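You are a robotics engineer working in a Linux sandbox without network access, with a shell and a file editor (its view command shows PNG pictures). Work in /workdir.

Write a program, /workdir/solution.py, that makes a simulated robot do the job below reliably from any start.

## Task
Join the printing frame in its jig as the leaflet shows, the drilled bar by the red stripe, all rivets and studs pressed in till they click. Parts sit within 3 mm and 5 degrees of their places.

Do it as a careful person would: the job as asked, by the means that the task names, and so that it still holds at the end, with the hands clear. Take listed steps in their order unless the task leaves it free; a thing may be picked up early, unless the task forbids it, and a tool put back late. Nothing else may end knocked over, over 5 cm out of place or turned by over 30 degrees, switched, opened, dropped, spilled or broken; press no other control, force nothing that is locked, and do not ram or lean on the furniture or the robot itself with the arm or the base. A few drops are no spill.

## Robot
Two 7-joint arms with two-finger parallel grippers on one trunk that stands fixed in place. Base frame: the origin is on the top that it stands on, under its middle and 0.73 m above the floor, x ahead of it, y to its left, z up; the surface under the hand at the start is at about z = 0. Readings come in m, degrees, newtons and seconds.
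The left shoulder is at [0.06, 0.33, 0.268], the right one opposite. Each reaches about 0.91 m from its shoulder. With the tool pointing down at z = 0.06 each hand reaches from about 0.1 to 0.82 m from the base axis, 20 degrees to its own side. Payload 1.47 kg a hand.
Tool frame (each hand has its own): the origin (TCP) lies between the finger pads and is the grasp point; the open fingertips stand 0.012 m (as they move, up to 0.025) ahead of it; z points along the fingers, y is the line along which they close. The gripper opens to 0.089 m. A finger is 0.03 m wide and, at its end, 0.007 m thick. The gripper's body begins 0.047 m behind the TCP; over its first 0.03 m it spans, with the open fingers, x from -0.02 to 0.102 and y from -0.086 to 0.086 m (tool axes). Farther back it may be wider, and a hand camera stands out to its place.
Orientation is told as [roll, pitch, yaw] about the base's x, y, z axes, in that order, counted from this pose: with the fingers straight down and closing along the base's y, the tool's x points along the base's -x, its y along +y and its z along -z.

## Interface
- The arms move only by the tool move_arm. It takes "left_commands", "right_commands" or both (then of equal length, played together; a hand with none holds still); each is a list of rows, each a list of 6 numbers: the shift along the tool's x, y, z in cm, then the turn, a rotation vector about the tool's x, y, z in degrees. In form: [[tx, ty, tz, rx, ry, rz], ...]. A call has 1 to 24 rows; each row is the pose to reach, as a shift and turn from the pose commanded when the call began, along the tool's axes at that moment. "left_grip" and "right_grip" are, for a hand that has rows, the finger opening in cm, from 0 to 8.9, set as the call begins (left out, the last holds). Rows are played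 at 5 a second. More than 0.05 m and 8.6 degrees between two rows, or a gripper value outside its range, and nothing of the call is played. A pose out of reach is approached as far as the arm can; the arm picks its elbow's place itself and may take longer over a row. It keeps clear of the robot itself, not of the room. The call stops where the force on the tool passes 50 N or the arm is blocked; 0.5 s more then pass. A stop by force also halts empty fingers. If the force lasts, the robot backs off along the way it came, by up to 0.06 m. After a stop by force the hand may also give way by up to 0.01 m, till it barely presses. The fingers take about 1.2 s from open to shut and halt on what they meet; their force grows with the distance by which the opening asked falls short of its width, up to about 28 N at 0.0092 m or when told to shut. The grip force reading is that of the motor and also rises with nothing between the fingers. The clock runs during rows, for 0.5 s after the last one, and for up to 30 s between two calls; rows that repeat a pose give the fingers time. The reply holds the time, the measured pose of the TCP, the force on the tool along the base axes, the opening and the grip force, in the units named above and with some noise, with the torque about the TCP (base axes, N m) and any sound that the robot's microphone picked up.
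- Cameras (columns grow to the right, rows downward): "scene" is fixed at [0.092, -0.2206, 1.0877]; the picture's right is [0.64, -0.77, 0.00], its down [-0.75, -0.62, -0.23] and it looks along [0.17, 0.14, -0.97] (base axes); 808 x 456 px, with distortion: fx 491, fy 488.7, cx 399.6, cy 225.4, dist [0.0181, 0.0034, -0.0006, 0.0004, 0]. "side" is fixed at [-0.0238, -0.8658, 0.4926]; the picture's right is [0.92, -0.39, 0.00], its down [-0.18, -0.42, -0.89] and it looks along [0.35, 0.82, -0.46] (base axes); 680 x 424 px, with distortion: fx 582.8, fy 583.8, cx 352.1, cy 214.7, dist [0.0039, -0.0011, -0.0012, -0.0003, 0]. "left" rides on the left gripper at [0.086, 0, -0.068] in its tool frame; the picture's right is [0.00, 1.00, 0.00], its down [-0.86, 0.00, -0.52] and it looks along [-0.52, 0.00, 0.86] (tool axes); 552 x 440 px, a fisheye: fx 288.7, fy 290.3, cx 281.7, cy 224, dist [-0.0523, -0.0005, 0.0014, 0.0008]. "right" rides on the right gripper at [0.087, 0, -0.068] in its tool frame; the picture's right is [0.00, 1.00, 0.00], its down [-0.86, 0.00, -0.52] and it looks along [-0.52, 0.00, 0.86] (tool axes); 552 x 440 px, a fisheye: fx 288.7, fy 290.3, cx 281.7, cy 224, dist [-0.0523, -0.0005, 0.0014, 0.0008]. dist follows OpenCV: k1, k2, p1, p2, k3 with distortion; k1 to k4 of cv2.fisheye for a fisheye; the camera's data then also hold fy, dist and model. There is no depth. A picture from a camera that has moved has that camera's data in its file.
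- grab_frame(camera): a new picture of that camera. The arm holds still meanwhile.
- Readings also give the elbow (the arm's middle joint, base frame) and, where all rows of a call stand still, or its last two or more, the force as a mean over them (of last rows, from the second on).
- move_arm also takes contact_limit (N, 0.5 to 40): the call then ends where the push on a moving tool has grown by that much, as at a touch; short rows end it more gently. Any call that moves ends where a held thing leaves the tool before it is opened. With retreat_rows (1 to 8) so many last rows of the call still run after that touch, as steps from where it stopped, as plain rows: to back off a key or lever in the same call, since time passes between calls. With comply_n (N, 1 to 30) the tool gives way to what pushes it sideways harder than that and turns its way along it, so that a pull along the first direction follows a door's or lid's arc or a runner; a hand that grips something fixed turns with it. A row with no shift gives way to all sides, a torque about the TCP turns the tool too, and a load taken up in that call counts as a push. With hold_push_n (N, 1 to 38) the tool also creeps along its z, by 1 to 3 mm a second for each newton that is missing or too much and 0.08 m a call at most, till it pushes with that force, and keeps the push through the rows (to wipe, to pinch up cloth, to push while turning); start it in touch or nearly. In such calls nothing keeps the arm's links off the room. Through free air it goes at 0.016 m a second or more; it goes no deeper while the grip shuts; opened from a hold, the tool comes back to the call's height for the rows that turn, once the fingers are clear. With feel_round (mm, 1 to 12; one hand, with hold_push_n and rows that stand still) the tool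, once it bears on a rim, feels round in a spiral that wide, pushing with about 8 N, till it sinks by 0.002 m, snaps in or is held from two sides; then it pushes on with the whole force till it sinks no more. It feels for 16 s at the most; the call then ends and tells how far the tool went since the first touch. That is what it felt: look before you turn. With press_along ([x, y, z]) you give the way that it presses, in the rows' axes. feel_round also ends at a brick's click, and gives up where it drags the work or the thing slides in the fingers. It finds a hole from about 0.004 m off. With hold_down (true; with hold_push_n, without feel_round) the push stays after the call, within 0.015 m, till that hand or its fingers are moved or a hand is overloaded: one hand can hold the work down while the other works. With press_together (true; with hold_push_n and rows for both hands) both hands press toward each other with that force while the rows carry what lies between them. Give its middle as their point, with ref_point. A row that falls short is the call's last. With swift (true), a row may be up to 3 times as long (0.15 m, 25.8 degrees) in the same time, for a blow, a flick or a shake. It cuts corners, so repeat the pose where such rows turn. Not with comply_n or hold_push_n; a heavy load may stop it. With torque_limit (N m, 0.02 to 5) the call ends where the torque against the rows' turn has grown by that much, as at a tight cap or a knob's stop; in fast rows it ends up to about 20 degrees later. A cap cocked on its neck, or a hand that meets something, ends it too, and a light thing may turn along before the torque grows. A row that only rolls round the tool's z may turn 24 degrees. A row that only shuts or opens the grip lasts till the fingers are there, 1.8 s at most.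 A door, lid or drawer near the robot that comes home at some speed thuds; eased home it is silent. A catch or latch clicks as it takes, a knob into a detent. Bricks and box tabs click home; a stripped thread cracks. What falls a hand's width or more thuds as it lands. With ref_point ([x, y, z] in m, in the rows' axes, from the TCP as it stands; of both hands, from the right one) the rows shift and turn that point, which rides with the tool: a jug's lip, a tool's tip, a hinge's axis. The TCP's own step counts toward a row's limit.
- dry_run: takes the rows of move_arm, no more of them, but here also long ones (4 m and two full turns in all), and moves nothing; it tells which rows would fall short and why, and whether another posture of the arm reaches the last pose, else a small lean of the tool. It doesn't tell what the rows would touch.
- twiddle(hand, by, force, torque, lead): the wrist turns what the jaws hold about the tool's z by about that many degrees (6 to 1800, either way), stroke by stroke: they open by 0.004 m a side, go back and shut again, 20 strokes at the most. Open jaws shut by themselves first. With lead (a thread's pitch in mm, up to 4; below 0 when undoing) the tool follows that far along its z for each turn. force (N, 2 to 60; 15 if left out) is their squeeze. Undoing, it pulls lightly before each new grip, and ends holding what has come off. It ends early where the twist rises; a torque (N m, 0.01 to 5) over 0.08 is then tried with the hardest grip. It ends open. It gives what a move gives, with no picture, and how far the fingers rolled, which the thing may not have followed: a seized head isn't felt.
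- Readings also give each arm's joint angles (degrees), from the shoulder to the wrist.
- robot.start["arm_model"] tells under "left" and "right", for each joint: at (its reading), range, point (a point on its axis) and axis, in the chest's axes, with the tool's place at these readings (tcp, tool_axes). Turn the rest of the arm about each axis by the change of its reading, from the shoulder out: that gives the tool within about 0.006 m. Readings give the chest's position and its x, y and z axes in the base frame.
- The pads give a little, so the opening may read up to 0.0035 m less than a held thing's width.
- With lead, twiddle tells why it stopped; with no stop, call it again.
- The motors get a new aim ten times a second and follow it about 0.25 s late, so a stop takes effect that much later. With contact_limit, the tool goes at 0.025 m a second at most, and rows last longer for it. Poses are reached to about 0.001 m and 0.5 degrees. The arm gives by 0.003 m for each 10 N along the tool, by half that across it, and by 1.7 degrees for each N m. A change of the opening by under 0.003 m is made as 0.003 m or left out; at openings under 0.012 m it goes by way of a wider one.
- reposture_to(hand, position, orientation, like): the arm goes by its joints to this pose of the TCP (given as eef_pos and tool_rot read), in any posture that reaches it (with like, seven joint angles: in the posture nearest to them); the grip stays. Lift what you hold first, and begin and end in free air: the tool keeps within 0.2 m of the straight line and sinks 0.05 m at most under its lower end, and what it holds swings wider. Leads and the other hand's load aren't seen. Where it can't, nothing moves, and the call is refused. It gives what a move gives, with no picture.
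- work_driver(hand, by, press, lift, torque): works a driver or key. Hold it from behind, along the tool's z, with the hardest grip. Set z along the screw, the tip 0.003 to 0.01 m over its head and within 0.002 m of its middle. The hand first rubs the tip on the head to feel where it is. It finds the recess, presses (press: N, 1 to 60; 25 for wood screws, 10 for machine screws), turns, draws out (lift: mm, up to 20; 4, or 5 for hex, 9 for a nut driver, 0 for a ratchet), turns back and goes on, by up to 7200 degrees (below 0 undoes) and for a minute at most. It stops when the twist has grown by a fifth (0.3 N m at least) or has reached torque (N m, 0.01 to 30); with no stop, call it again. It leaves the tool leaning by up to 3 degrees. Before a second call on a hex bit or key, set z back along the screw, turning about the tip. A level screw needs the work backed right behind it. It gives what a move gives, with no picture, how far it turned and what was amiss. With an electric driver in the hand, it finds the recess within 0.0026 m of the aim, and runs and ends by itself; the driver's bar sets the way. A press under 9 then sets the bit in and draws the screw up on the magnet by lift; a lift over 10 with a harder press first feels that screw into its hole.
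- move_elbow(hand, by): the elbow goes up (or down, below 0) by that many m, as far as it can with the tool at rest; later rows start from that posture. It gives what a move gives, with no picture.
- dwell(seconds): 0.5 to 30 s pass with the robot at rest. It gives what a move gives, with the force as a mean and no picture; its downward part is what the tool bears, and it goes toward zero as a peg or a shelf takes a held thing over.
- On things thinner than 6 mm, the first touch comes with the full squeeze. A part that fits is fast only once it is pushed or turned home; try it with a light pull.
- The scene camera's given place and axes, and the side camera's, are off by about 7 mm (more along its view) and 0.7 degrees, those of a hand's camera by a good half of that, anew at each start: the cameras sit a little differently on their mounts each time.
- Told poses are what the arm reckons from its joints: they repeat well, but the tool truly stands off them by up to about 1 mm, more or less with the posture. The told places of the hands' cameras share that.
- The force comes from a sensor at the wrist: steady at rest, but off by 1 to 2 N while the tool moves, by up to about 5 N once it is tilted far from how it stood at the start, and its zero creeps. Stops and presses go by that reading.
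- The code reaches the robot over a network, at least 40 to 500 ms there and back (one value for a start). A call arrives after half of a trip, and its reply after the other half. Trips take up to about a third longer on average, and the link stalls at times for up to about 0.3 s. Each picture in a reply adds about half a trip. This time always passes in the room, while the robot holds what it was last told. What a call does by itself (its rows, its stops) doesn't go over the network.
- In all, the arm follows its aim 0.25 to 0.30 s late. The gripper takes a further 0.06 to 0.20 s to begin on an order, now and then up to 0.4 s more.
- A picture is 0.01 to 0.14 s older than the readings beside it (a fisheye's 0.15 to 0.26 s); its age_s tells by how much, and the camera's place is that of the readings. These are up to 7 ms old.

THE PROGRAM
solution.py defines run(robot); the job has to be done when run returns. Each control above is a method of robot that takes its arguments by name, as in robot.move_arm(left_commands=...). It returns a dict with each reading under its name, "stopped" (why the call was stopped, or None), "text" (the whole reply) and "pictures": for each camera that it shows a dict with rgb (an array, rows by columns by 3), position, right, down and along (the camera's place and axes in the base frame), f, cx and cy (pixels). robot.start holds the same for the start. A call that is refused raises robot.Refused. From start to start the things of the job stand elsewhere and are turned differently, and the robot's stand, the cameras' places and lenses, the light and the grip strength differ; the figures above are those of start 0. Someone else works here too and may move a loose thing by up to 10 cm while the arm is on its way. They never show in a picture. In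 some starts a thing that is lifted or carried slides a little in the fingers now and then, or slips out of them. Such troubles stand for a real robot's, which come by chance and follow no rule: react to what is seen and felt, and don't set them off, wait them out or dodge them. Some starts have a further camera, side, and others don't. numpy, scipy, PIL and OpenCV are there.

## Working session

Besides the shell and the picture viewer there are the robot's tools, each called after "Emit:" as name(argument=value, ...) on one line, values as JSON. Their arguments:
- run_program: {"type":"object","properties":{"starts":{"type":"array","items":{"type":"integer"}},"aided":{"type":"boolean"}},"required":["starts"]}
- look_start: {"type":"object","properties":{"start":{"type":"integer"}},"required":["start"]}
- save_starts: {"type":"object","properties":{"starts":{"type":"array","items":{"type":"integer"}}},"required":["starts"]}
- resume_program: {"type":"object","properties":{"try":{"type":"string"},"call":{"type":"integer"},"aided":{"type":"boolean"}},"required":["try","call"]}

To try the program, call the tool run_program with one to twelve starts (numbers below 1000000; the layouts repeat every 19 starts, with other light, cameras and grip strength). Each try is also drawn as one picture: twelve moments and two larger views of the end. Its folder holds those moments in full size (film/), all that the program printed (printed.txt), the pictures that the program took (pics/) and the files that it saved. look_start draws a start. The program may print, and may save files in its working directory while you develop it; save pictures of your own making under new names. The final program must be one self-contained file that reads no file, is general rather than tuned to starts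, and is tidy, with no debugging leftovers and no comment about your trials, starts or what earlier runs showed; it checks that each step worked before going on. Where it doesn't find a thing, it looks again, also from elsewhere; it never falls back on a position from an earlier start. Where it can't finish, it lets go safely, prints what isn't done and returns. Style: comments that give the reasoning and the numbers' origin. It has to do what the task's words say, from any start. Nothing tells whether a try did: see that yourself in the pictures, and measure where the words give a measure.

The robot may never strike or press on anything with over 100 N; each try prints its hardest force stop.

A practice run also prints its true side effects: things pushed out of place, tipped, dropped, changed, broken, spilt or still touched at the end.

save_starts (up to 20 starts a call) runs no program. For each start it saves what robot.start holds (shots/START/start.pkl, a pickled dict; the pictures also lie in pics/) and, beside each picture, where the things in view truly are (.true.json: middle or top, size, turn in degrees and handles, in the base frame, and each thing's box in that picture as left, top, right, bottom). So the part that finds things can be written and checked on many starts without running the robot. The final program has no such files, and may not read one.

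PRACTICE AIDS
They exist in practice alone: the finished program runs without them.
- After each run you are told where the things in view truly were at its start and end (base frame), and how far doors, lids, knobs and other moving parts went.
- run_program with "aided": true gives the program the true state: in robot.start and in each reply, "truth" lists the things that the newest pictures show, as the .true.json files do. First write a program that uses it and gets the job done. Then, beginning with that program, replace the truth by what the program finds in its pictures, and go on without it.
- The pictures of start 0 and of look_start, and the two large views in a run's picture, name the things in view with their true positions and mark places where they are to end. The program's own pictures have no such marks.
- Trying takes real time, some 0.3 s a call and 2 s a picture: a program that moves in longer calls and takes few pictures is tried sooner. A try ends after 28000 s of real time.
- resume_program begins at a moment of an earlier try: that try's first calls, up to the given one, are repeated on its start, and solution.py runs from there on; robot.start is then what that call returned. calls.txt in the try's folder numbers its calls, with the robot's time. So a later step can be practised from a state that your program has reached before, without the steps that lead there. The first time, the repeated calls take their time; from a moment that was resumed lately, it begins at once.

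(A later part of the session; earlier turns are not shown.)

Emit:
run_program(starts=[38,39,40,41,43,44,45,46,47,50,52,53])

```text
start 38: the program ran to its end; ended at 896 s after 501 calls; force stops 0; side effects: none; picture: runs/015_start38/film.png
truly, at the start (base frame, m): frame jig middle [0.308, -0.011, 0.015], turned -90.0 degrees; short bar middle [0.356, 0.383, 0.021], turned 176.0 degrees; drilled long bar middle [0.31, 0.322, 0.021], turned -2.0 degrees; short bar middle [0.307, 0.264, 0.021], turned -2.0 degrees; plain long bar middle [0.305, 0.206, 0.021], turned -2.0 degrees; black push rivet middle [0.296, -0.227, 0.007], turned 63.0 degrees; black push rivet middle [0.271, -0.378, 0.028], turned -90.0 degrees; black push rivet middle [0.297, -0.196, 0.007], turned 35.0 degrees; black push rivet middle [0.373, -0.432, 0.008], turned -67.0 degrees; red register stud middle [0.401, -0.318, 0.036], turned -90.0 degrees; red register stud middle [0.401, -0.378, 0.036], turned -90.0 degrees; rivet board middle [0.336, -0.348, 0.017], turned -90.0 degrees; frame leaflet middle [0.578, 0.023, 0.133], turned -91.0 degrees; timber board middle [0.312, 0.293, 0.009], turned -92.0 degrees
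truly, at the end (base frame, m): frame jig middle [0.308, -0.011, 0.015], turned -90.0 degrees; short bar middle [0.309, 0.107, 0.024], turned 0.0 degrees; drilled long bar middle [0.4, -0.01, 0.024], turned 90.0 degrees; short bar middle [0.309, -0.128, 0.024], turned 180.0 degrees; plain long bar middle [0.217, -0.01, 0.024], turned -90.0 degrees; black push rivet middle [0.4, 0.107, 0.031], turned 5.0 degrees; black push rivet middle [0.4, -0.127, 0.031], turned -59.0 degrees; black push rivet middle [0.217, 0.107, 0.031], turned -91.0 degrees; black push rivet middle [0.217, -0.127, 0.031], turned -124.0 degrees; red register stud middle [0.4, 0.04, 0.039], turned -79.0 degrees; red register stud middle [0.4, -0.06, 0.039], turned -138.0 degrees; rivet board middle [0.336, -0.348, 0.017], turned -90.0 degrees; timber board middle [0.312, 0.293, 0.009], turned -92.0 degrees
The frame is joined.

start 39: the program ran to its end; ended at 1529 s after 804 calls; force stops 0; side effects: none; picture: runs/015_start39/film.png
truly, at the start (base frame, m): frame jig middle [0.358, -0.061, 0.015], turned -90.0 degrees; short bar middle [0.319, 0.35, 0.021], turned 2.0 degrees; drilled long bar middle [0.297, 0.265, 0.021], turned 178.0 degrees; short bar middle [0.31, 0.211, 0.021], turned 6.0 degrees; plain long bar middle [0.316, 0.153, 0.021], turned 6.0 degrees; black push rivet middle [0.289, -0.249, 0.007], turned 169.0 degrees; black push rivet middle [0.355, -0.479, 0.016], turned 104.0 degrees; black push rivet middle [0.35, -0.25, 0.007], turned 177.0 degrees; black push rivet middle [0.404, -0.467, 0.028], turned -120.0 degrees; red register stud middle [0.491, -0.447, 0.036], turned -120.0 degrees; red register stud middle [0.461, -0.499, 0.036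], turned -120.0 degrees; frame leaflet middle [0.635, -0.005, 0.133], turned -89.0 degrees; rivet board middle [0.419, -0.441, 0.017], turned -120.0 degrees; timber board middle [0.31, 0.24, 0.009], turned -84.0 degrees
truly, at the end (base frame, m): frame jig middle [0.358, -0.061, 0.015], turned -90.0 degrees; short bar middle [0.359, -0.178, 0.024], turned 180.0 degrees; drilled long bar middle [0.451, -0.061, 0.024], turned -90.0 degrees; short bar middle [0.358, 0.056, 0.024], turned 0.0 degrees; plain long bar middle [0.266, -0.061, 0.024], turned 90.0 degrees; black push rivet middle [0.45, 0.056, 0.031], turned 117.0 degrees; black push rivet middle [0.256, -0.3, 0.007], turned 68.0 degrees; black push rivet middle [0.266, 0.056, 0.031], turned -16.0 degrees; black push rivet middle [0.451, -0.178, 0.031], turned -131.0 degrees; red register stud middle [0.491, -0.447, 0.036], turned -120.0 degrees; red register stud middle [0.461, -0.499, 0.036], turned -120.0 degrees; rivet board middle [0.419, -0.441, 0.017], turned -120.0 degrees; timber board middle [0.31, 0.24, 0.009], turned -84.0 degrees
Not done: fourth rivet, first stud, second stud

start 40: the program ran to its end; ended at 1568 s after 886 calls; force stops 0; side effects: none; picture: runs/015_start40/film.png
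truly, at the start (base frame, m): frame jig middle [0.358, -0.061, 0.015], turned -90.0 degrees; short bar middle [0.345, 0.359, 0.018], turned 16.0 degrees; drilled long bar middle [0.304, 0.257, 0.021], turned 2.0 degrees; short bar middle [0.306, 0.199, 0.021], turned 2.0 degrees; plain long bar middle [0.308, 0.141, 0.021], turned 2.0 degrees; black push rivet middle [0.309, -0.253, 0.007], turned 25.0 degrees; black push rivet middle [0.356, -0.472, 0.016], turned -34.0 degrees; black push rivet middle [0.372, -0.24, 0.007], turned -50.0 degrees; black push rivet middle [0.403, -0.456, 0.028], turned -120.0 degrees; red register stud middle [0.49, -0.435, 0.036], turned -120.0 degrees; red register stud middle [0.46, -0.488, 0.036], turned -120.0 degrees; rivet board middle [0.418, -0.429, 0.017], turned -120.0 degrees; frame leaflet middle [0.63, -0.076, 0.133], turned -99.0 degrees; timber board middle [0.308, 0.228, 0.009], turned -88.0 degrees
truly, at the end (base frame, m): frame jig middle [0.358, -0.061, 0.015], turned -90.0 degrees; short bar middle [0.359, 0.057, 0.024], turned 180.0 degrees; drilled long bar middle [0.451, -0.06, 0.024], turned 90.0 degrees; short bar middle [0.359, -0.178, 0.024], turned -180.0 degrees; plain long bar middle [0.267, -0.06, 0.024], turned 90.0 degrees; black push rivet middle [0.267, 0.057, 0.031], turned -140.0 degrees; black push rivet middle [0.226, -0.391, 0.007], turned -79.0 degrees; black push rivet middle [0.23, -0.299, 0.016], turned 4.0 degrees; black push rivet middle [0.45, -0.177, 0.031], turned 149.0 degrees; red register stud middle [0.49, -0.435, 0.036], turned -120.0 degrees; red register stud middle [0.46, -0.488, 0.036], turned -120.0 degrees; rivet board middle [0.418, -0.429, 0.017], turned -120.0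 degrees; timber board middle [0.308, 0.228, 0.009], turned -88.0 degrees
second short bar: the short bar has slipped out of the fingers
third rivet: the rivet has slipped out of the fingers
third rivet: a move of the right arm is refused: it found no way there; nothing moved
third rivet: a move of the right arm is refused: it found no way there; nothing moved
third rivet: the rivet isn't where it was
third rivet: a move of the right arm is refused: it found no way there; nothing moved
third rivet: a move of the right arm is refused: it found no way there; nothing moved
third rivet: a move of the right arm is refused: it found no way there; nothing moved
third rivet: a move of the right arm is refused: it found no way there; nothing moved
Not done: third rivet, fourth rivet, first stud, second stud

start 41: the program ran to its end; ended at 734 s after 420 calls; force stops 0; side effects: none; picture: runs/015_start41/film.png
truly, at the start (base frame, m): frame jig middle [0.315, -0.047, 0.015], turned -76.0 degrees; short bar middle [0.268, 0.407, 0.02], turned 16.0 degrees; drilled long bar middle [0.32, 0.319, 0.021], turned 5.0 degrees; short bar middle [0.325, 0.262, 0.021], turned 5.0 degrees; plain long bar middle [0.289, 0.19, 0.021], turned 10.0 degrees; black push rivet middle [0.244, -0.283, 0.028], turned -91.0 degrees; black push rivet middle [0.244, -0.415, 0.007], turned 64.0 degrees; black push rivet middle [0.309, -0.285, 0.028], turned -91.0 degrees; black push rivet middle [0.313, -0.429, 0.007], turned 74.0 degrees; red register stud middle [0.374, -0.286, 0.036], turned -91.0 degrees; red register stud middle [0.372, -0.346, 0.036], turned -91.0 degrees; frame leaflet middle [0.595, 0.0, 0.133], turned -92.0 degrees; rivet board middle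 [0.308, -0.315, 0.017], turned -91.0 degrees; timber board middle [0.325, 0.291, 0.009], turned -85.0 degrees
truly, at the end (base frame, m): frame jig middle [0.315, -0.047, 0.015], turned -76.0 degrees; short bar middle [0.287, 0.067, 0.024], turned -166.0 degrees; drilled long bar middle [0.405, -0.025, 0.024], turned 104.0 degrees; short bar middle [0.344, -0.16, 0.024], turned 14.0 degrees; plain long bar middle [0.227, -0.068, 0.024], turned -76.0 degrees; black push rivet middle [0.198, 0.045, 0.031], turned -128.0 degrees; black push rivet middle [0.255, -0.182, 0.031], turned 58.0 degrees; black push rivet middle [0.433, -0.138, 0.031], turned -27.0 degrees; black push rivet middle [0.377, 0.089, 0.031], turned -60.0 degrees; red register stud middle [0.393, 0.024, 0.039], turned -148.0 degrees; red register stud middle [0.417, -0.073, 0.039], turned 54.0 degrees; rivet board middle [0.308, -0.315, 0.017], turned -91.0 degrees; timber board middle [0.325, 0.291, 0.009], turned -85.0 degrees
truly, parts that move: white proof box left front ear turns from 90 (shut) to 0 (open) degrees: -0 at the start, -0 to -0 on the way, -0 at the end; white proof box left side turns from 90 (shut) to 0 (open) degrees: 0 at the start, 0 to 0 on the way, 0 at the end; white proof box left back ear turns from 90 (shut) to 0 (open) degrees: 0 at the start, 0 to 0 on the way, 0 at the end
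The frame is joined.

start 43: the program ran to its end; ended at 798 s after 466 calls; force stops 0; side effects: none; picture: runs/015_start43/film.png
truly, at the start (base frame, m): frame jig middle [0.308, -0.011, 0.015], turned -90.0 degrees; short bar middle [0.31, 0.416, 0.019], turned 36.0 degrees; drilled long bar middle [0.281, 0.313, 0.021], turned 5.0 degrees; short bar middle [0.286, 0.255, 0.021], turned 5.0 degrees; plain long bar middle [0.291, 0.197, 0.021], turned 5.0 degrees; black push rivet middle [0.256, -0.246, 0.028], turned -84.0 degrees; black push rivet middle [0.266, -0.409, 0.007], turned 123.0 degrees; black push rivet middle [0.298, -0.168, 0.013], turned 119.0 degrees; black push rivet middle [0.302, -0.328, 0.016], turned 141.0 degrees; red register stud middle [0.385, -0.233, 0.036], turned -84.0 degrees; red register stud middle [0.391, -0.292, 0.036], turned -84.0 degrees; frame leaflet middle [0.585, -0.051, 0.133], turned -90.0 degrees; rivet board middle [0.323, -0.269, 0.017], turned -84.0 degrees; timber board middle [0.287, 0.284, 0.009], turned -85.0 degrees
truly, at the end (base frame, m): frame jig middle [0.308, -0.011, 0.015], turned -90.0 degrees; short bar middle [0.309, 0.106, 0.024], turned 0.0 degrees; drilled long bar middle [0.401, -0.011, 0.024], turned 90.0 degrees; short bar middle [0.308, -0.128, 0.024], turned 0.0 degrees; plain long bar middle [0.217, -0.01, 0.024], turned 90.0 degrees; black push rivet middle [0.401, -0.128, 0.031], turned -175.0 degrees; black push rivet middle [0.217, 0.107, 0.031], turned -15.0 degrees; black push rivet middle [0.401, 0.106, 0.031], turned 96.0 degrees; black push rivet middle [0.217, -0.127, 0.031], turned -17.0 degrees; red register stud middle [0.401, 0.039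, 0.039], turned 27.0 degrees; red register stud middle [0.401, -0.061, 0.039], turned -54.0 degrees; rivet board middle [0.323, -0.269, 0.017], turned -84.0 degrees; timber board middle [0.287, 0.284, 0.009], turned -85.0 degrees
The frame is joined.

start 44: the program ran to its end; ended at 832 s after 435 calls; force stops 0; side effects: none; picture: runs/015_start44/film.png
truly, at the start (base frame, m): frame jig middle [0.358, -0.061, 0.015], turned -90.0 degrees; short bar middle [0.343, 0.349, 0.021], turned -17.0 degrees; drilled long bar middle [0.3, 0.302, 0.021], turned -13.0 degrees; short bar middle [0.308, 0.238, 0.021], turned -17.0 degrees; plain long bar middle [0.291, 0.182, 0.021], turned -17.0 degrees; black push rivet middle [0.345, -0.335, 0.028], turned -90.0 degrees; black push rivet middle [0.344, -0.454, 0.007], turned -119.0 degrees; black push rivet middle [0.321, -0.252, 0.007], turned -80.0 degrees; black push rivet middle [0.41, -0.395, 0.028], turned -90.0 degrees; red register stud middle [0.475, -0.336, 0.036], turned -90.0 degrees; red register stud middle [0.475, -0.396, 0.036], turned -90.0 degrees; frame leaflet middle [0.606, -0.033, 0.133], turned -90.0 degrees; rivet board middle [0.41, -0.365, 0.017], turned -90.0 degrees; timber board middle [0.32, 0.265, 0.009], turned -107.0 degrees
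truly, at the end (base frame, m): frame jig middle [0.358, -0.061, 0.015], turned -90.0 degrees; short bar middle [0.359, 0.056, 0.024], turned 180.0 degrees; drilled long bar middle [0.451, -0.061, 0.024], turned 90.0 degrees; short bar middle [0.359, -0.178, 0.024], turned 180.0 degrees; plain long bar middle [0.267, -0.06, 0.024], turned 90.0 degrees; black push rivet middle [0.267, 0.057, 0.031], turned -161.0 degrees; black push rivet middle [0.267, -0.177, 0.031], turned -104.0 degrees; black push rivet middle [0.451, 0.056, 0.031], turned 128.0 degrees; black push rivet middle [0.451, -0.178, 0.031], turned -179.0 degrees; red register stud middle [0.451, -0.011, 0.039], turned -100.0 degrees; red register stud middle [0.451, -0.111, 0.039], turned -82.0 degrees; rivet board middle [0.41, -0.365, 0.017], turned -90.0 degrees; timber board middle [0.32, 0.265, 0.009], turned -107.0 degrees
The frame is joined.

start 45: the program ran to its end; ended at 1619 s after 895 calls; force stops 0; side effects: none; picture: runs/015_start45/film.png
truly, at the start (base frame, m): frame jig middle [0.308, -0.055, 0.015], turned -10.0 degrees; short bar middle [0.32, 0.357, 0.021], turned 9.0 degrees; drilled long bar middle [0.329, 0.3, 0.021], turned 9.0 degrees; short bar middle [0.338, 0.242, 0.021], turned 9.0 degrees; plain long bar middle [0.346, 0.185, 0.021], turned 9.0 degrees; black push rivet middle [0.328, -0.395, 0.028], turned -90.0 degrees; black push rivet middle [0.327, -0.455, 0.028], turned -90.0 degrees; black push rivet middle [0.392, -0.236, 0.007], turned 30.0 degrees; black push rivet middle [0.392, -0.456, 0.028], turned -90.0 degrees; red register stud middle [0.458, -0.396, 0.036], turned -90.0 degrees; red register stud middle [0.457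, -0.456, 0.036], turned -90.0 degrees; frame leaflet middle [0.641, -0.019, 0.133], turned -85.0 degrees; rivet board middle [0.392, -0.426, 0.017], turned -90.0 degrees; timber board middle [0.336, 0.272, 0.009], turned -81.0 degrees
truly, at the end (base frame, m): frame jig middle [0.308, -0.055, 0.015], turned -10.0 degrees; short bar middle [0.193, -0.034, 0.024], turned 80.0 degrees; drilled long bar middle [0.325, 0.036, 0.024], turned -10.0 degrees; short bar middle [0.424, -0.075, 0.024], turned 80.0 degrees; plain long bar middle [0.292, -0.145, 0.024], turned -10.0 degrees; black push rivet middle [0.209, 0.057, 0.031], turned -42.0 degrees; black push rivet middle [0.177, -0.124, 0.031], turned 79.0 degrees; black push rivet middle [0.408, -0.165, 0.031], turned -66.0 degrees; black push rivet middle [0.44, 0.016, 0.031], turned -90.0 degrees; red register stud middle [0.397, -0.275, 0.01], turned -30.0 degrees; red register stud middle [0.374, 0.027, 0.039], turned 137.0 degrees; rivet board middle [0.392, -0.426, 0.017], turned -90.0 degrees; timber board middle [0.336, 0.272, 0.009], turned -81.0 degrees
second stud: the stud has slipped out of the fingers
Not done: second stud

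start 46: the program ran to its end; ended at 989 s after 526 calls; force stops 0; side effects: none; picture: runs/015_start46/film.png
truly, at the start (base frame, m): frame jig middle [0.358, -0.061, 0.015], turned -90.0 degrees; short bar middle [0.326, 0.361, 0.021], turned -1.0 degrees; drilled long bar middle [0.325, 0.303, 0.021], turned -1.0 degrees; short bar middle [0.325, 0.245, 0.021], turned -1.0 degrees; plain long bar middle [0.324, 0.187, 0.021], turned -1.0 degrees; black push rivet middle [0.293, -0.331, 0.028], turned -90.0 degrees; black push rivet middle [0.331, -0.454, 0.007], turned -101.0 degrees; black push rivet middle [0.349, -0.268, 0.007], turned -178.0 degrees; black push rivet middle [0.376, -0.456, 0.016], turned -73.0 degrees; red register stud middle [0.423, -0.331, 0.036], turned -90.0 degrees; red register stud middle [0.423, -0.391, 0.036], turned -90.0 degrees; frame leaflet middle [0.615, -0.081, 0.133], turned -96.0 degrees; rivet board middle [0.358, -0.361, 0.017], turned -90.0 degrees; timber board middle [0.328, 0.274, 0.009], turned -91.0 degrees
truly, at the end (base frame, m): frame jig middle [0.358, -0.061, 0.015], turned -90.0 degrees; short bar middle [0.359, 0.057, 0.024], turned 180.0 degrees; drilled long bar middle [0.451, -0.06, 0.024], turned 90.0 degrees; short bar middle [0.359, -0.178, 0.024], turned 180.0 degrees; plain long bar middle [0.267, -0.06, 0.024], turned 90.0 degrees; black push rivet middle [0.451, -0.177, 0.031], turned 99.0 degrees; black push rivet middle [0.267, 0.057, 0.031], turned -30.0 degrees; black push rivet middle [0.267, -0.177, 0.031], turned -14.0 degrees; black push rivet middle [0.451, 0.057, 0.031], turned 102.0 degrees; red register stud middle [0.451, -0.01, 0.039], turned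 -101.0 degrees; red register stud middle [0.451, -0.11, 0.039], turned -99.0 degrees; rivet board middle [0.358, -0.361, 0.017], turned -90.0 degrees; timber board middle [0.328, 0.274, 0.009], turned -91.0 degrees
The frame is joined.

start 47: the program ran to its end; ended at 840 s after 478 calls; force stops 0; side effects: none; picture: runs/015_start47/film.png
truly, at the start (base frame, m): frame jig middle [0.338, -0.009, 0.015], turned -173.0 degrees; short bar middle [0.289, 0.399, 0.021], turned 10.0 degrees; drilled long bar middle [0.299, 0.342, 0.021], turned 10.0 degrees; short bar middle [0.309, 0.285, 0.021], turned 10.0 degrees; plain long bar middle [0.32, 0.228, 0.021], turned 10.0 degrees; black push rivet middle [0.285, -0.167, 0.016], turned 155.0 degrees; black push rivet middle [0.301, -0.33, 0.012], turned -105.0 degrees; black push rivet middle [0.345, -0.227, 0.028], turned -89.0 degrees; black push rivet middle [0.397, -0.364, 0.007], turned 134.0 degrees; red register stud middle [0.41, -0.225, 0.036], turned -89.0 degrees; red register stud middle [0.411, -0.285, 0.036], turned -89.0 degrees; frame leaflet middle [0.637, 0.031, 0.133], turned -96.0 degrees; rivet board middle [0.346, -0.257, 0.017], turned -89.0 degrees; timber board middle [0.307, 0.314, 0.009], turned -80.0 degrees
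truly, at the end (base frame, m): frame jig middle [0.338, -0.009, 0.015], turned -173.0 degrees; short bar middle [0.455, 0.006, 0.024], turned 97.0 degrees; drilled long bar middle [0.35, -0.099, 0.024], turned 7.0 degrees; short bar middle [0.223, -0.023, 0.024], turned -83.0 degrees; plain long bar middle [0.327, 0.082, 0.024], turned 7.0 degrees; black push rivet middle [0.211, 0.068, 0.031], turned -54.0 degrees; black push rivet middle [0.466, -0.085, 0.031], turned 80.0 degrees; black push rivet middle [0.234, -0.114, 0.031], turned -101.0 degrees; black push rivet middle [0.443, 0.097, 0.031], turned 142.0 degrees; red register stud middle [0.4, -0.093, 0.039], turned -163.0 degrees; red register stud middle [0.301, -0.106, 0.039], turned -143.0 degrees; timber board middle [0.307, 0.314, 0.009], turned -80.0 degrees; rivet board middle [0.346, -0.257, 0.017], turned -89.0 degrees
The frame is joined.

start 50: the program ran to its end; ended at 1234 s after 599 calls; force stops 0; side effects: none; picture: runs/015_start50/film.png
truly, at the start (base frame, m): frame jig middle [0.308, -0.011, 0.015], turned -90.0 degrees; short bar middle [0.257, 0.434, 0.013], turned 180.0 degrees; drilled long bar middle [0.289, 0.311, 0.021], turned -2.0 degrees; short bar middle [0.287, 0.253, 0.021], turned -2.0 degrees; plain long bar middle [0.285, 0.195, 0.021], turned -2.0 degrees; black push rivet middle [0.259, -0.222, 0.007], turned -166.0 degrees; black push rivet middle [0.257, -0.406, 0.007], turned -115.0 degrees; black push rivet middle [0.361, -0.225, 0.007], turned 43.0 degrees; black push rivet middle [0.351, -0.383, 0.016], turned 179.0 degrees; red register stud middle [0.397, -0.295, 0.036], turned -94.0 degrees; red register stud middle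 [0.394, -0.354, 0.036], turned -94.0 degrees; frame leaflet middle [0.594, -0.005, 0.133], turned -96.0 degrees; rivet board middle [0.331, -0.32, 0.017], turned -94.0 degrees; timber board middle [0.291, 0.282, 0.009], turned -92.0 degrees
truly, at the end (base frame, m): frame jig middle [0.308, -0.011, 0.015], turned -90.0 degrees; short bar middle [0.309, 0.106, 0.024], turned 180.0 degrees; drilled long bar middle [0.401, -0.011, 0.024], turned 90.0 degrees; short bar middle [0.309, -0.127, 0.024], turned 0.0 degrees; plain long bar middle [0.217, -0.01, 0.024], turned 90.0 degrees; black push rivet middle [0.401, -0.128, 0.031], turned 83.0 degrees; black push rivet middle [0.401, 0.106, 0.031], turned 13.0 degrees; black push rivet middle [0.217, 0.107, 0.031], turned -59.0 degrees; black push rivet middle [0.217, -0.127, 0.031], turned 55.0 degrees; red register stud middle [0.401, -0.061, 0.039], turned -163.0 degrees; red register stud middle [0.401, 0.039, 0.039], turned 177.0 degrees; rivet board middle [0.33, -0.32, 0.017], turned -94.0 degrees; timber board middle [0.291, 0.282, 0.009], turned -92.0 degrees
first stud: the stud has slipped out of the fingers
The frame is joined.

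start 52: the program ran to its end; ended at 900 s after 478 calls; force stops 0; side effects: none; picture: runs/015_start52/film.png
truly, at the start (base frame, m): frame jig middle [0.318, -0.082, 0.015], turned 92.0 degrees; short bar middle [0.352, 0.303, 0.021], turned -4.0 degrees; drilled long bar middle [0.348, 0.245, 0.021], turned -4.0 degrees; short bar middle [0.345, 0.187, 0.021], turned -4.0 degrees; plain long bar middle [0.341, 0.13, 0.021], turned -4.0 degrees; black push rivet middle [0.333, -0.309, 0.028], turned -89.0 degrees; black push rivet middle [0.324, -0.414, 0.011], turned -87.0 degrees; black push rivet middle [0.378, -0.245, 0.007], turned -135.0 degrees; black push rivet middle [0.343, -0.478, 0.007], turned -92.0 degrees; red register stud middle [0.463, -0.307, 0.036], turned -89.0 degrees; red register stud middle [0.464, -0.367, 0.036], turned -89.0 degrees; frame leaflet middle [0.646, -0.033, 0.133], turned -96.0 degrees; rivet board middle [0.399, -0.338, 0.017], turned -89.0 degrees; timber board middle [0.349, 0.216, 0.009], turned -94.0 degrees
truly, at the end (base frame, m): frame jig middle [0.318, -0.082, 0.015], turned 92.0 degrees; short bar middle [0.322, -0.199, 0.024], turned -178.0 degrees; drilled long bar middle [0.226, -0.084, 0.024], turned 92.0 degrees; short bar middle [0.315, 0.036, 0.024], turned 2.0 degrees; plain long bar middle [0.41, -0.078, 0.024], turned 92.0 degrees; black push rivet middle [0.222, 0.033, 0.031], turned -117.0 degrees; black push rivet middle [0.407, 0.039, 0.031], turned 119.0 degrees; black push rivet middle [0.23, -0.201, 0.031], turned -163.0 degrees; black push rivet middle [0.414, -0.195, 0.031], turned 107.0 degrees; red register stud middle [0.228, -0.134, 0.039], turned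 23.0 degrees; red register stud middle [0.224, -0.034, 0.039], turned 4.0 degrees; rivet board middle [0.399, -0.338, 0.017], turned -89.0 degrees; timber board middle [0.349, 0.216, 0.009], turned -94.0 degrees
truly, parts that move: white proof box lid turns from 90 (shut) to 0 (open) degrees: 0 at the start, 0 to 0 on the way, 0 at the end; white proof box left lid wing turns from 90 (shut) to 0 (open) degrees: 0 at the start, 0 to 0 on the way, 0 at the end; white proof box left front ear turns from 90 (shut) to 0 (open) degrees: -0 at the start, -0 to -0 on the way, -0 at the end; white proof box front wall turns from 90 (shut) to 0 (open) degrees: -0 at the start, -0 to -0 on the way, -0 at the end; white proof box left side turns from 90 (shut) to 0 (open) degrees: 0 at the start, 0 to 0 on the way, 0 at the end; white proof box back wall turns from 90 (shut) to 0 (open) degrees: -0 at the start, -0 to -0 on the way, -0 at the end; white proof box inner wall turns from 90 (shut) to 0 (open) degrees: -0 at the start, -0 to -0 on the way, -0 at the end; white proof box left back ear turns from 90 (shut) to 0 (open) degrees: 0 at the start, 0 to 0 on the way, 0 at the end
The frame is joined.

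start 53: the program ran to its end; ended at 1285 s after 683 calls; force stops 0; side effects: none; picture: runs/015_start53/film.png
truly, at the start (base frame, m): frame jig middle [0.281, -0.032, 0.015], turned -108.0 degrees; short bar middle [0.241, 0.417, 0.02], turned 161.0 degrees; drilled long bar middle [0.305, 0.322, 0.021], turned -1.0 degrees; short bar middle [0.338, 0.263, 0.021], turned -2.0 degrees; plain long bar middle [0.302, 0.206, 0.021], turned -1.0 degrees; black push rivet middle [0.305, -0.297, 0.012], turned 84.0 degrees; black push rivet middle [0.316, -0.402, 0.028], turned -81.0 degrees; black push rivet middle [0.389, -0.294, 0.016], turned -17.0 degrees; black push rivet middle [0.358, -0.434, 0.015], turned -51.0 degrees; red register stud middle [0.435, -0.322, 0.036], turned -81.0 degrees; red register stud middle [0.444, -0.382, 0.036], turned -81.0 degrees; frame leaflet middle [0.579, 0.023, 0.133], turned -92.0 degrees; rivet board middle [0.375, -0.362, 0.017], turned -81.0 degrees; timber board middle [0.307, 0.293, 0.009], turned -91.0 degrees
truly, at the end (base frame, m): frame jig middle [0.281, -0.032, 0.015], turned -108.0 degrees; short bar middle [0.246, -0.143, 0.024], turned 162.0 degrees; drilled long bar middle [0.37, -0.06, 0.024], turned 72.0 degrees; short bar middle [0.318, 0.08, 0.024], turned -18.0 degrees; plain long bar middle [0.195, -0.003, 0.024], turned 72.0 degrees; black push rivet middle [0.405, 0.051, 0.031], turned 177.0 degrees; black push rivet middle [0.334, -0.171, 0.031], turned -88.0 degrees; black push rivet middle [0.159, -0.115, 0.031], turned 112.0 degrees; black push rivet middle [0.231, 0.108, 0.031], turned 100.0 degrees; red register stud middle [0.385, -0.012, 0.039], turned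 -164.0 degrees; red register stud middle [0.354, -0.107, 0.039], turned -9.0 degrees; rivet board middle [0.375, -0.362, 0.017], turned -81.0 degrees; timber board middle [0.307, 0.293, 0.009], turned -91.0 degrees
drilled long bar: the fingers met something on their way to the drilled bar
plain long bar: the plain bar has slipped out of the fingers
first short bar: the short bar has slipped out of the fingers
second rivet: the rivet has slipped out of the fingers
fourth rivet: the rivet has slipped out of the fingers
The frame is joined.
```

```bash
cd /workdir && for s in 39 45; do echo ==== $s; awk '/===== (fourth rivet|second stud) 1 /,0' runs/015_start$s/trace.txt | grep "=====\|take\|lay down\|TROUBLE\|drag\| # [0-9]* pin \|in hand\|width" | cut -c1-150 | head -48; done
```

```text
==== 39
  # 282 ===== fourth rivet 1 t=545
  # 293 pin [358.6, -483.1, 15.7] -> [359.2, -482.2, 16.6] [-0.77  0.61 -0.21] [0.7  0.63]
  # 293 take rivet [3.7, 4.9, 18.5] [ 0.1  -0.97  0.21] opening 43.1 tool [-0.  0. -1.]
  # 301 width 31.9 of 32.1
  # 303 lay down [250.0, -300.0, 18.9] [ 0.82 -0.   -0.57] fall 4.8 tool [-0.39 -0.02 -0.92]
  # 311 ===== fourth rivet 2 t=608
  # 320 pin [249.8, -300.1, 19.4] -> [251.0, -293.0, 7.7] [ 0.98  0.06 -0.21] [0.81 0.79]
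  # 320 take rivet [13.8, -0.0, 19.3] [ 0.97  0.   -0.26] opening 26.7 tool [-0.46 -0.03 -0.89]
  # 328 width 15.6 of 15.7
  # 330 lay down [250.0, -300.0, 7.7] [ 0.98 -0.   -0.21] fall 0.0 tool [-0.45  0.   -0.89]
  # 336 ===== fourth rivet 3 t=655
  # 345 pin [250.2, -299.7, 7.7] -> [249.9, -299.7, 7.7] [ 0.98  0.   -0.21] [0.78 0.81]
  # 345 take rivet [13.8, -0.0, 19.3] [ 0.97  0.   -0.26] opening 26.7 tool [-0.46 -0.   -0.89]
  # 353 width 15.6 of 15.7
  # 355 lay down [250.0, -300.0, 7.6] [ 0.98  0.   -0.21] fall 0.0 tool [-0.45  0.   -0.89]
  # 361 ===== fourth rivet 4 t=702
  # 370 pin [250.3, -299.7, 7.8] -> [250.1, -299.6, 7.6] [ 0.98 -0.01 -0.21] [0.78 0.77]
  # 370 take rivet [13.8, 0.0, 19.3] [ 0.97 -0.   -0.26] opening 26.7 tool [-0.46  0.   -0.89]
  # 378 width 15.6 of 15.7
  # 380 lay down [250.0, -300.0, 7.6] [ 0.98 -0.   -0.21] fall 0.0 tool [-0.45 -0.   -0.89]
  # 386 ===== fourth rivet 5 t=748
  # 395 pin [250.2, -299.8, 7.3] -> [249.4, -299.7, 7.6] [ 0.98 -0.   -0.21] [0.8  0.79]
  # 395 take rivet [13.8, 0.0, 19.3] [ 0.97 -0.   -0.26] opening 26.7 tool [-0.45  0.   -0.89]
  # 403 width 15.6 of 15.7
  # 405 lay down [250.0, -300.0, 7.6] [ 0.98 -0.   -0.21] fall 0.0 tool [-0.45 -0.   -0.89]
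  # 411 ===== fourth rivet 6 t=794
  # 420 pin [250.2, -300.0, 7.4] -> [249.9, -299.9, 7.7] [ 0.98 -0.   -0.22] [0.77 0.8 ]
  # 420 take rivet [13.8, 0.0, 19.3] [ 0.97  0.   -0.26] opening 26.7 tool [-0.46  0.   -0.89]
  # 428 width 15.6 of 15.7
  # 430 lay down [250.0, -300.0, 7.6] [ 0.98  0.   -0.21] fall 0.0 tool [-0.45  0.   -0.89]
  # 436 ===== fourth rivet 7 t=840
  # 560 pin [249.4, -300.0, 7.7] -> [250.0, -299.8, 7.7] [ 0.98 -0.   -0.21] [0.78 0.75]
  # 560 take rivet [13.8, -0.0, 19.3] [ 0.97 -0.   -0.26] opening 26.7 tool [-0.46  0.   -0.89]
  # 568 width 15.6 of 15.7
  # 570 lay down [250.0, -300.0, 7.7] [ 0.98  0.   -0.21] fall 0.0 tool [-0.45 -0.   -0.89]
  # 576 ===== fourth rivet 8 t=1114
  # 585 pin [250.1, -299.9, 7.6] -> [249.6, -299.8, 7.7] [ 0.98 -0.   -0.21] [0.77 0.76]
  # 585 take rivet [13.8, 0.0, 19.3] [ 0.97 -0.   -0.26] opening 26.7 tool [-0.46  0.   -0.89]
  # 593 width 15.6 of 15.7
  # 595 lay down [250.0, -300.0, 7.6] [ 0.98  0.   -0.21] fall 0.0 tool [-0.45 -0.   -0.89]
  # 601 ===== fourth rivet 9 t=1160
  # 610 pin [250.2, -299.7, 7.4] -> [249.7, -299.7, 7.6] [ 0.98 -0.   -0.21] [0.79 0.71]
  # 610 take rivet [13.8, 0.0, 19.3] [ 0.97 -0.   -0.26] opening 26.7 tool [-0.45  0.   -0.89]
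  # 618 width 15.6 of 15.7
  # 620 lay down [250.0, -300.0, 7.6] [ 0.98  0.   -0.21] fall 0.0 tool [-0.45 -0.   -0.89]
  # 626 ===== fourth rivet 10 t=1205
  # 635 pin [250.4, -299.8, 7.4] -> [249.9, -299.6, 7.7] [ 0.98 -0.   -0.21] [0.78 0.79]
  # 635 take rivet [13.8, 0.0, 19.3] [ 0.97 -0.   -0.26] opening 26.7 tool [-0.45  0.   -0.89]
==== 45
  # 276 ===== fourth rivet 1 t=491
  # 285 pin [390.6, -240.6, 8.2] -> [390.3, -240.6, 8.1] [ 0.37  0.9  -0.21] [0.83 0.79]
  # 285 take rivet [-7.6, 0.0, 23.4] [-0.91 -0.    0.41] opening 26.7 tool [ 0.08  0.19 -0.98]
  # 293 width 15.6 of 15.7
  # 302 in hand [-0.1 -0.  -0.1] [0.0, -0.1, 0.0] support 0.40
  # 318 ===== first stud 1 t=568
  # 327 pin [458.3, -456.4, 33.0] -> [457.7, -456.4, 33.1] [ 0. -0. -1.] [0.81 0.  ]
  # 327 take stud [-0.0, -0.0, 27.1] [-0. -0.  1.] opening 30.8 tool [ 0. -0. -1.]
  # 335 width 20.1 of 19.8
  # 341 in hand [ 0.1 -0.1  0.8] [0.2, -0.4, 0.0] support 0.68
  # 356 ===== second stud 1 t=635
  # 365 pin [458.5, -396.4, 33.4] -> [458.1, -396.2, 33.2] [ 0. -0. -1.] [0.72 0.  ]
  # 365 take stud [0.0, -0.0, 27.1] [-0. -0.  1.] opening 30.8 tool [ 0. -0. -1.]
  # 373 width 20.1 of 19.8
  # 376 TROUBLE the stud has slipped out of the fingers
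  # 376 ===== second stud 2 t=666
  # 406 pin [471.3, -166.3, 10.3] -> [471.2, -166.3, 10.5] [0.04 1.   0.  ] [0.7  0.77]
  # 406 take stud [5.0, 0.0, 20.6] [ 1.  0. -0.] opening 30.8 tool [ 0.  0. -1.]
  # 414 width 20.1 of 19.8
  # 416 lay down [340.0, -270.0, 9.7] [ 0.98 -0.   -0.21] fall 0.0 tool [-0.21  0.   -0.98]
  # 424 ===== second stud 3 t=764
  # 433 pin [339.7, -270.1, 9.8] -> [337.9, -271.0, 10.2] [ 1.    0.01 -0.  ] [0.72 0.77]
  # 433 take stud [5.0, 0.0, 20.6] [ 1.  0. -0.] opening 30.8 tool [-0. -0. -1.]
  # 441 width 19.6 of 19.8
  # 443 lay down [310.0, -270.0, 9.6] [ 0.98 -0.   -0.21] fall 0.0 tool [-0.21  0.   -0.98]
  # 449 ===== second stud 4 t=810
  # 458 pin [310.2, -270.1, 9.8] -> [308.8, -270.0, 10.4] [ 1.   -0.01 -0.01] [0.73 0.72]
  # 458 take stud [7.8, -0.0, 18.5] [ 0.97  0.   -0.26] opening 30.8 tool [-0.26  0.   -0.96]
  # 466 width 19.6 of 19.8
  # 468 lay down [310.0, -270.0, 10.2] [ 0.98  0.   -0.21] fall 0.5 tool [-0.45  0.   -0.89]
  # 474 ===== second stud 5 t=853
  # 483 pin [309.9, -269.7, 10.6] -> [308.7, -270.3, 10.2] [ 1.   -0.   -0.01] [0.69 0.68]
  # 483 take stud [9.3, 0.0, 18.5] [ 0.97 -0.   -0.26] opening 30.8 tool [-0.27  0.   -0.96]
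  # 491 width 20.1 of 19.8
  # 493 lay down [310.0, -270.0, 9.7] [ 0.98  0.   -0.21] fall 0.0 tool [-0.45 -0.   -0.89]
  # 499 ===== second stud 6 t=897
  # 508 pin [310.6, -270.0, 10.2] -> [309.3, -268.9, 10.2] [ 1.    0.01 -0.  ] [0.7  0.76]
  # 508 take stud [7.8, 0.0, 18.5] [ 0.97 -0.   -0.26] opening 30.8 tool [-0.26 -0.   -0.97]
  # 516 width 20.1 of 19.8
  # 518 lay down [310.0, -270.0, 9.7] [ 0.98 -0.   -0.21] fall 0.0 tool [-0.45 -0.   -0.89]
  # 524 ===== second stud 7 t=942
  # 533 pin [310.7, -270.0, 11.3] -> [309.0, -270.2, 10.1] [ 1.   -0.02  0.02] [0.78 0.73]
  # 533 take stud [7.8, 0.0, 18.5] [ 0.97 -0.   -0.26] opening 30.8 tool [-0.24  0.   -0.97]
  # 541 width 19.6 of 19.8
  # 543 lay down [310.0, -270.0, 9.7] [ 0.98 -0.   -0.21] fall 0.0 tool [-0.45 -0.   -0.89]
  # 549 ===== second stud 8 t=985
  # 670 pin [308.4, -271.2, 9.9] -> [308.3, -270.7, 10.0] [1.   0.   0.01] [0.75 0.72]
  # 670 take stud [9.3, 0.0, 18.5] [ 0.97  0.   -0.26] opening 30.8 tool [-0.25 -0.   -0.97]
```

```bash
cd /workdir && awk '/===== third rivet 1 /,0' runs/015_start40/trace.txt | grep "=====\|take\|lay down\|TROUBLE\|drag\| # [0-9]* pin \|in hand\|width\|survey" | cut -c1-170 | head -70
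```

```text
  # 305 ===== third rivet 1 t=561
  # 314 pin [365.8, -237.7, 7.9] -> [366.2, -238.6, 7.8] [ 0.95 -0.21 -0.22] [0.69 0.69]
  # 314 take rivet [-7.6, 0.0, 23.4] [-0.91  0.    0.41] opening 26.7 tool [ 0.19 -0.04 -0.98]
  # 322 width 15.6 of 15.7
  # 323 TROUBLE the rivet has slipped out of the fingers
  # 323 ===== third rivet 2 t=597
  # 345 survey [ 0.36 -0.24  0.02] [('stud', [489.1, -436.2, 33.0, -0.0, 0.0, 0.0]), ('rivet', [336.6, -225.6, 7.8, -45.8, 78.3, -97.6]), ('rivet', [335.0, -220.9, 16.4, 
  # 354 pin [336.6, -225.6, 7.8] -> [336.8, -225.9, 7.7] [-0.85  0.48 -0.21] [0.69 0.64]
  # 354 take rivet [-6.2, -4.0, 19.4] [-0.4   0.89  0.21] opening 42.8 tool [-0.  0. -1.]
  # 362 width 31.5 of 31.8
  # 364 lay down [250.0, -300.0, 18.0] [ 0.82  0.   -0.57] fall 3.9 tool [-0.39  0.02 -0.92]
  # 372 ===== third rivet 3 t=702
  # 381 pin [249.7, -300.7, 18.3] -> [229.0, -298.5, 9.7] [ 0.   -0.01  1.  ] [0.82 0.78]
  # 381 take rivet [0.0, -0.0, 17.1] [-0. -0. -1.] opening 26.7 tool [-0.    0.01 -1.  ]
  # 387 TROUBLE a move of the right arm is refused: it found no way there; nothing moved
  # 387 ===== third rivet 4 t=726
  # 405 pin [229.0, -298.5, 9.7] -> [229.0, -298.2, 9.7] [ 0. -0.  1.] [0.86 0.83]
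  # 405 take rivet [-0.0, 0.0, 17.1] [-0.  0. -1.] opening 26.7 tool [-0.  0. -1.]
  # 411 TROUBLE a move of the right arm is refused: it found no way there; nothing moved
  # 411 ===== third rivet 5 t=767
  # 429 pin [351.3, -469.3, 15.4] -> [351.0, -469.1, 16.3] [ 0.81 -0.55 -0.21] [0.72 0.69]
  # 429 take rivet [-0.8, 4.9, 18.5] [ 0.1  -0.97  0.21] opening 43.1 tool [ 0. -0. -1.]
  # 437 width 32.1 of 32.1
  # 439 lay down [220.0, -390.0, 18.9] [ 0.82 -0.   -0.57] fall 4.8 tool [-0.39 -0.02 -0.92]
  # 445 ===== third rivet 6 t=831
  # 454 pin [219.8, -390.0, 18.8] -> [222.6, -391.6, 12.3] [ 0.88 -0.07 -0.48] [0.42 0.67]
  # 454 drag [219.5, -401.9, 47.7] [ 8. 29.  0.] [-0.26 -0.97  0.  ]
  # 459 TROUBLE the rivet isn't where it was
  # 459 ===== third rivet 7 t=864
  # 481 survey [ 0.22 -0.39  0.02] [('rivet', [221.3, -393.7, 7.9, 62.0, -56.4, -72.4]), ('rivet', [229.3, -297.5, 9.9, 83.5, -158.9, -2.3]), ('stud', [489.1, -436.2, 33.
  # 490 pin [221.3, -393.7, 7.9] -> [221.5, -393.9, 7.7] [ 0.97  0.07 -0.21] [0.83 0.79]
  # 490 take rivet [-13.8, -0.0, 19.3] [-0.97  0.   -0.26] opening 26.7 tool [-0.46 -0.03 -0.89]
  # 498 width 15.9 of 15.7
  # 500 lay down [220.0, -390.0, 7.7] [ 0.98  0.   -0.21] fall 0.0 tool [-0.45  0.   -0.89]
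  # 506 ===== third rivet 8 t=952
  # 515 pin [219.4, -390.0, 7.8] -> [219.4, -392.4, 7.7] [ 0.98  0.07 -0.2 ] [0.79 0.78]
  # 515 take rivet [-13.8, 0.0, 19.3] [-0.97 -0.   -0.26] opening 26.7 tool [-0.44 -0.03 -0.9 ]
  # 523 width 15.6 of 15.7
  # 525 lay down [220.0, -390.0, 7.7] [ 0.98 -0.   -0.21] fall 0.0 tool [-0.45 -0.   -0.89]
  # 531 ===== third rivet 9 t=1002
  # 540 pin [229.3, -297.5, 9.9] -> [229.2, -298.0, 9.8] [-0.   -0.01  1.  ] [0.85 0.81]
  # 540 take rivet [0.0, -0.0, 17.1] [ 0. -0. -1.] opening 26.7 tool [ 0.    0.01 -1.  ]
  # 546 TROUBLE a move of the right arm is refused: it found no way there; nothing moved
  # 546 ===== third rivet 10 t=1026
  # 564 pin [229.2, -298.0, 9.8] -> [229.1, -298.3, 9.7] [0. 0. 1.] [0.86 0.83]
  # 564 take rivet [0.0, 0.0, 17.1] [-0. -0. -1.] opening 26.7 tool [-0. -0. -1.]
  # 570 TROUBLE a move of the right arm is refused: it found no way there; nothing moved
  # 570 ===== third rivet 11 t=1066
  # 588 pin [219.6, -389.9, 7.6] -> [219.3, -389.9, 7.8] [ 0.98  0.01 -0.22] [0.81 0.79]
  # 588 take rivet [-13.8, 0.0, 19.3] [-0.97  0.   -0.26] opening 26.7 tool [-0.46 -0.01 -0.89]
  # 596 width 15.6 of 15.7
  # 598 lay down [220.0, -390.0, 7.6] [ 0.98 -0.   -0.21] fall 0.0 tool [-0.45  0.   -0.89]
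  # 604 ===== third rivet 12 t=1130
  # 613 pin [219.6, -390.4, 7.7] -> [220.0, -390.1, 7.8] [ 0.98  0.   -0.22] [0.8  0.81]
  # 613 take rivet [-13.8, 0.0, 19.3] [-0.97 -0.   -0.26] opening 26.7 tool [-0.46 -0.   -0.89]
  # 621 width 15.6 of 15.7
  # 623 lay down [220.0, -390.0, 7.6] [ 0.98  0.   -0.21] fall 0.0 tool [-0.45 -0.   -0.89]
  # 629 ===== third rivet 13 t=1176
  # 638 pin [229.1, -298.3, 9.7] -> [229.3, -298.0, 9.7] [ 0. -0.  1.] [0.8  0.77]
  # 638 take rivet [0.0, 0.0, 17.1] [ 0.  0. -1.] opening 26.7 tool [-0.  0. -1.]
  # 645 TROUBLE a move of the right arm is refused: it found no way there; nothing moved
  # 645 ===== third rivet 14 t=1202
  # 666 survey [ 0.33 -0.34  0.02] [('stud', [459.3, -487.0, 33.0, -0.0, -0.0, 0.0]), ('stud', [488.8, -434.9, 33.0, -0.0, 0.0, 0.0]), ('rivet', [228.7, -298.0, 9.9, 74.8
  # 678 survey [ 0.24 -0.45  0.02] [('stud', [459.5, -486.7, 33.0, -0.0, 0.0, -0.0]), ('rivet', [229.1, -297.5, 9.9, -80.3, 160.6, 2.2]), ('rivet', [219.2, -389.0, 7.8, 5
  # 690 survey [ 0.44 -0.45  0.02] [('stud', [458.9, -487.3, 33.0, -0.0, -0.0, -0.0]), ('stud', [488.6, -434.9, 33.0, -0.0, -0.0, 0.0]), ('rivet', [227.6, -297.4, 9.8, 74
  # 702 survey [ 0.24 -0.15  0.02] [('rivet', [229.1, -299.2, 9.8, 72.9, -164.3, 0.5]), ('stud', [458.9, -487.3, 33.0, -0.0, -0.0, -0.0]), ('stud', [488.6, -434.9, 33.0, 
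  # 714 survey [ 0.44 -0.15  0.02] [('rivet', [228.0, -299.5, 10.0, 79.2, -158.5, 0.5]), ('stud', [458.9, -487.3, 33.0, -0.0, -0.0, -0.0]), ('stud', [488.6, -434.9, 33.0,
  # 727 survey [0.24 0.13 0.02] [('rivet', [228.0, -299.5, 10.0, 79.2, -158.5, 0.5]), ('stud', [458.9, -487.3, 33.0, -0.0, -0.0, -0.0]), ('stud', [488.6, -434.9, 33.0, -0
  # 739 survey [0.44 0.13 0.02] [('rivet', [228.0, -299.5, 10.0, 79.2, -158.5, 0.5]), ('stud', [458.9, -487.3, 33.0, -0.0, -0.0, -0.0]), ('stud', [488.6, -434.9, 33.0, -0
  # 755 survey [0.24 0.4  0.02] [('rivet', [228.0, -299.5, 10.0, 79.2, -158.5, 0.5]), ('stud', [458.9, -487.3, 33.0, -0.0, -0.0, -0.0]), ('stud', [488.6, -434.9, 33.0, -0
```

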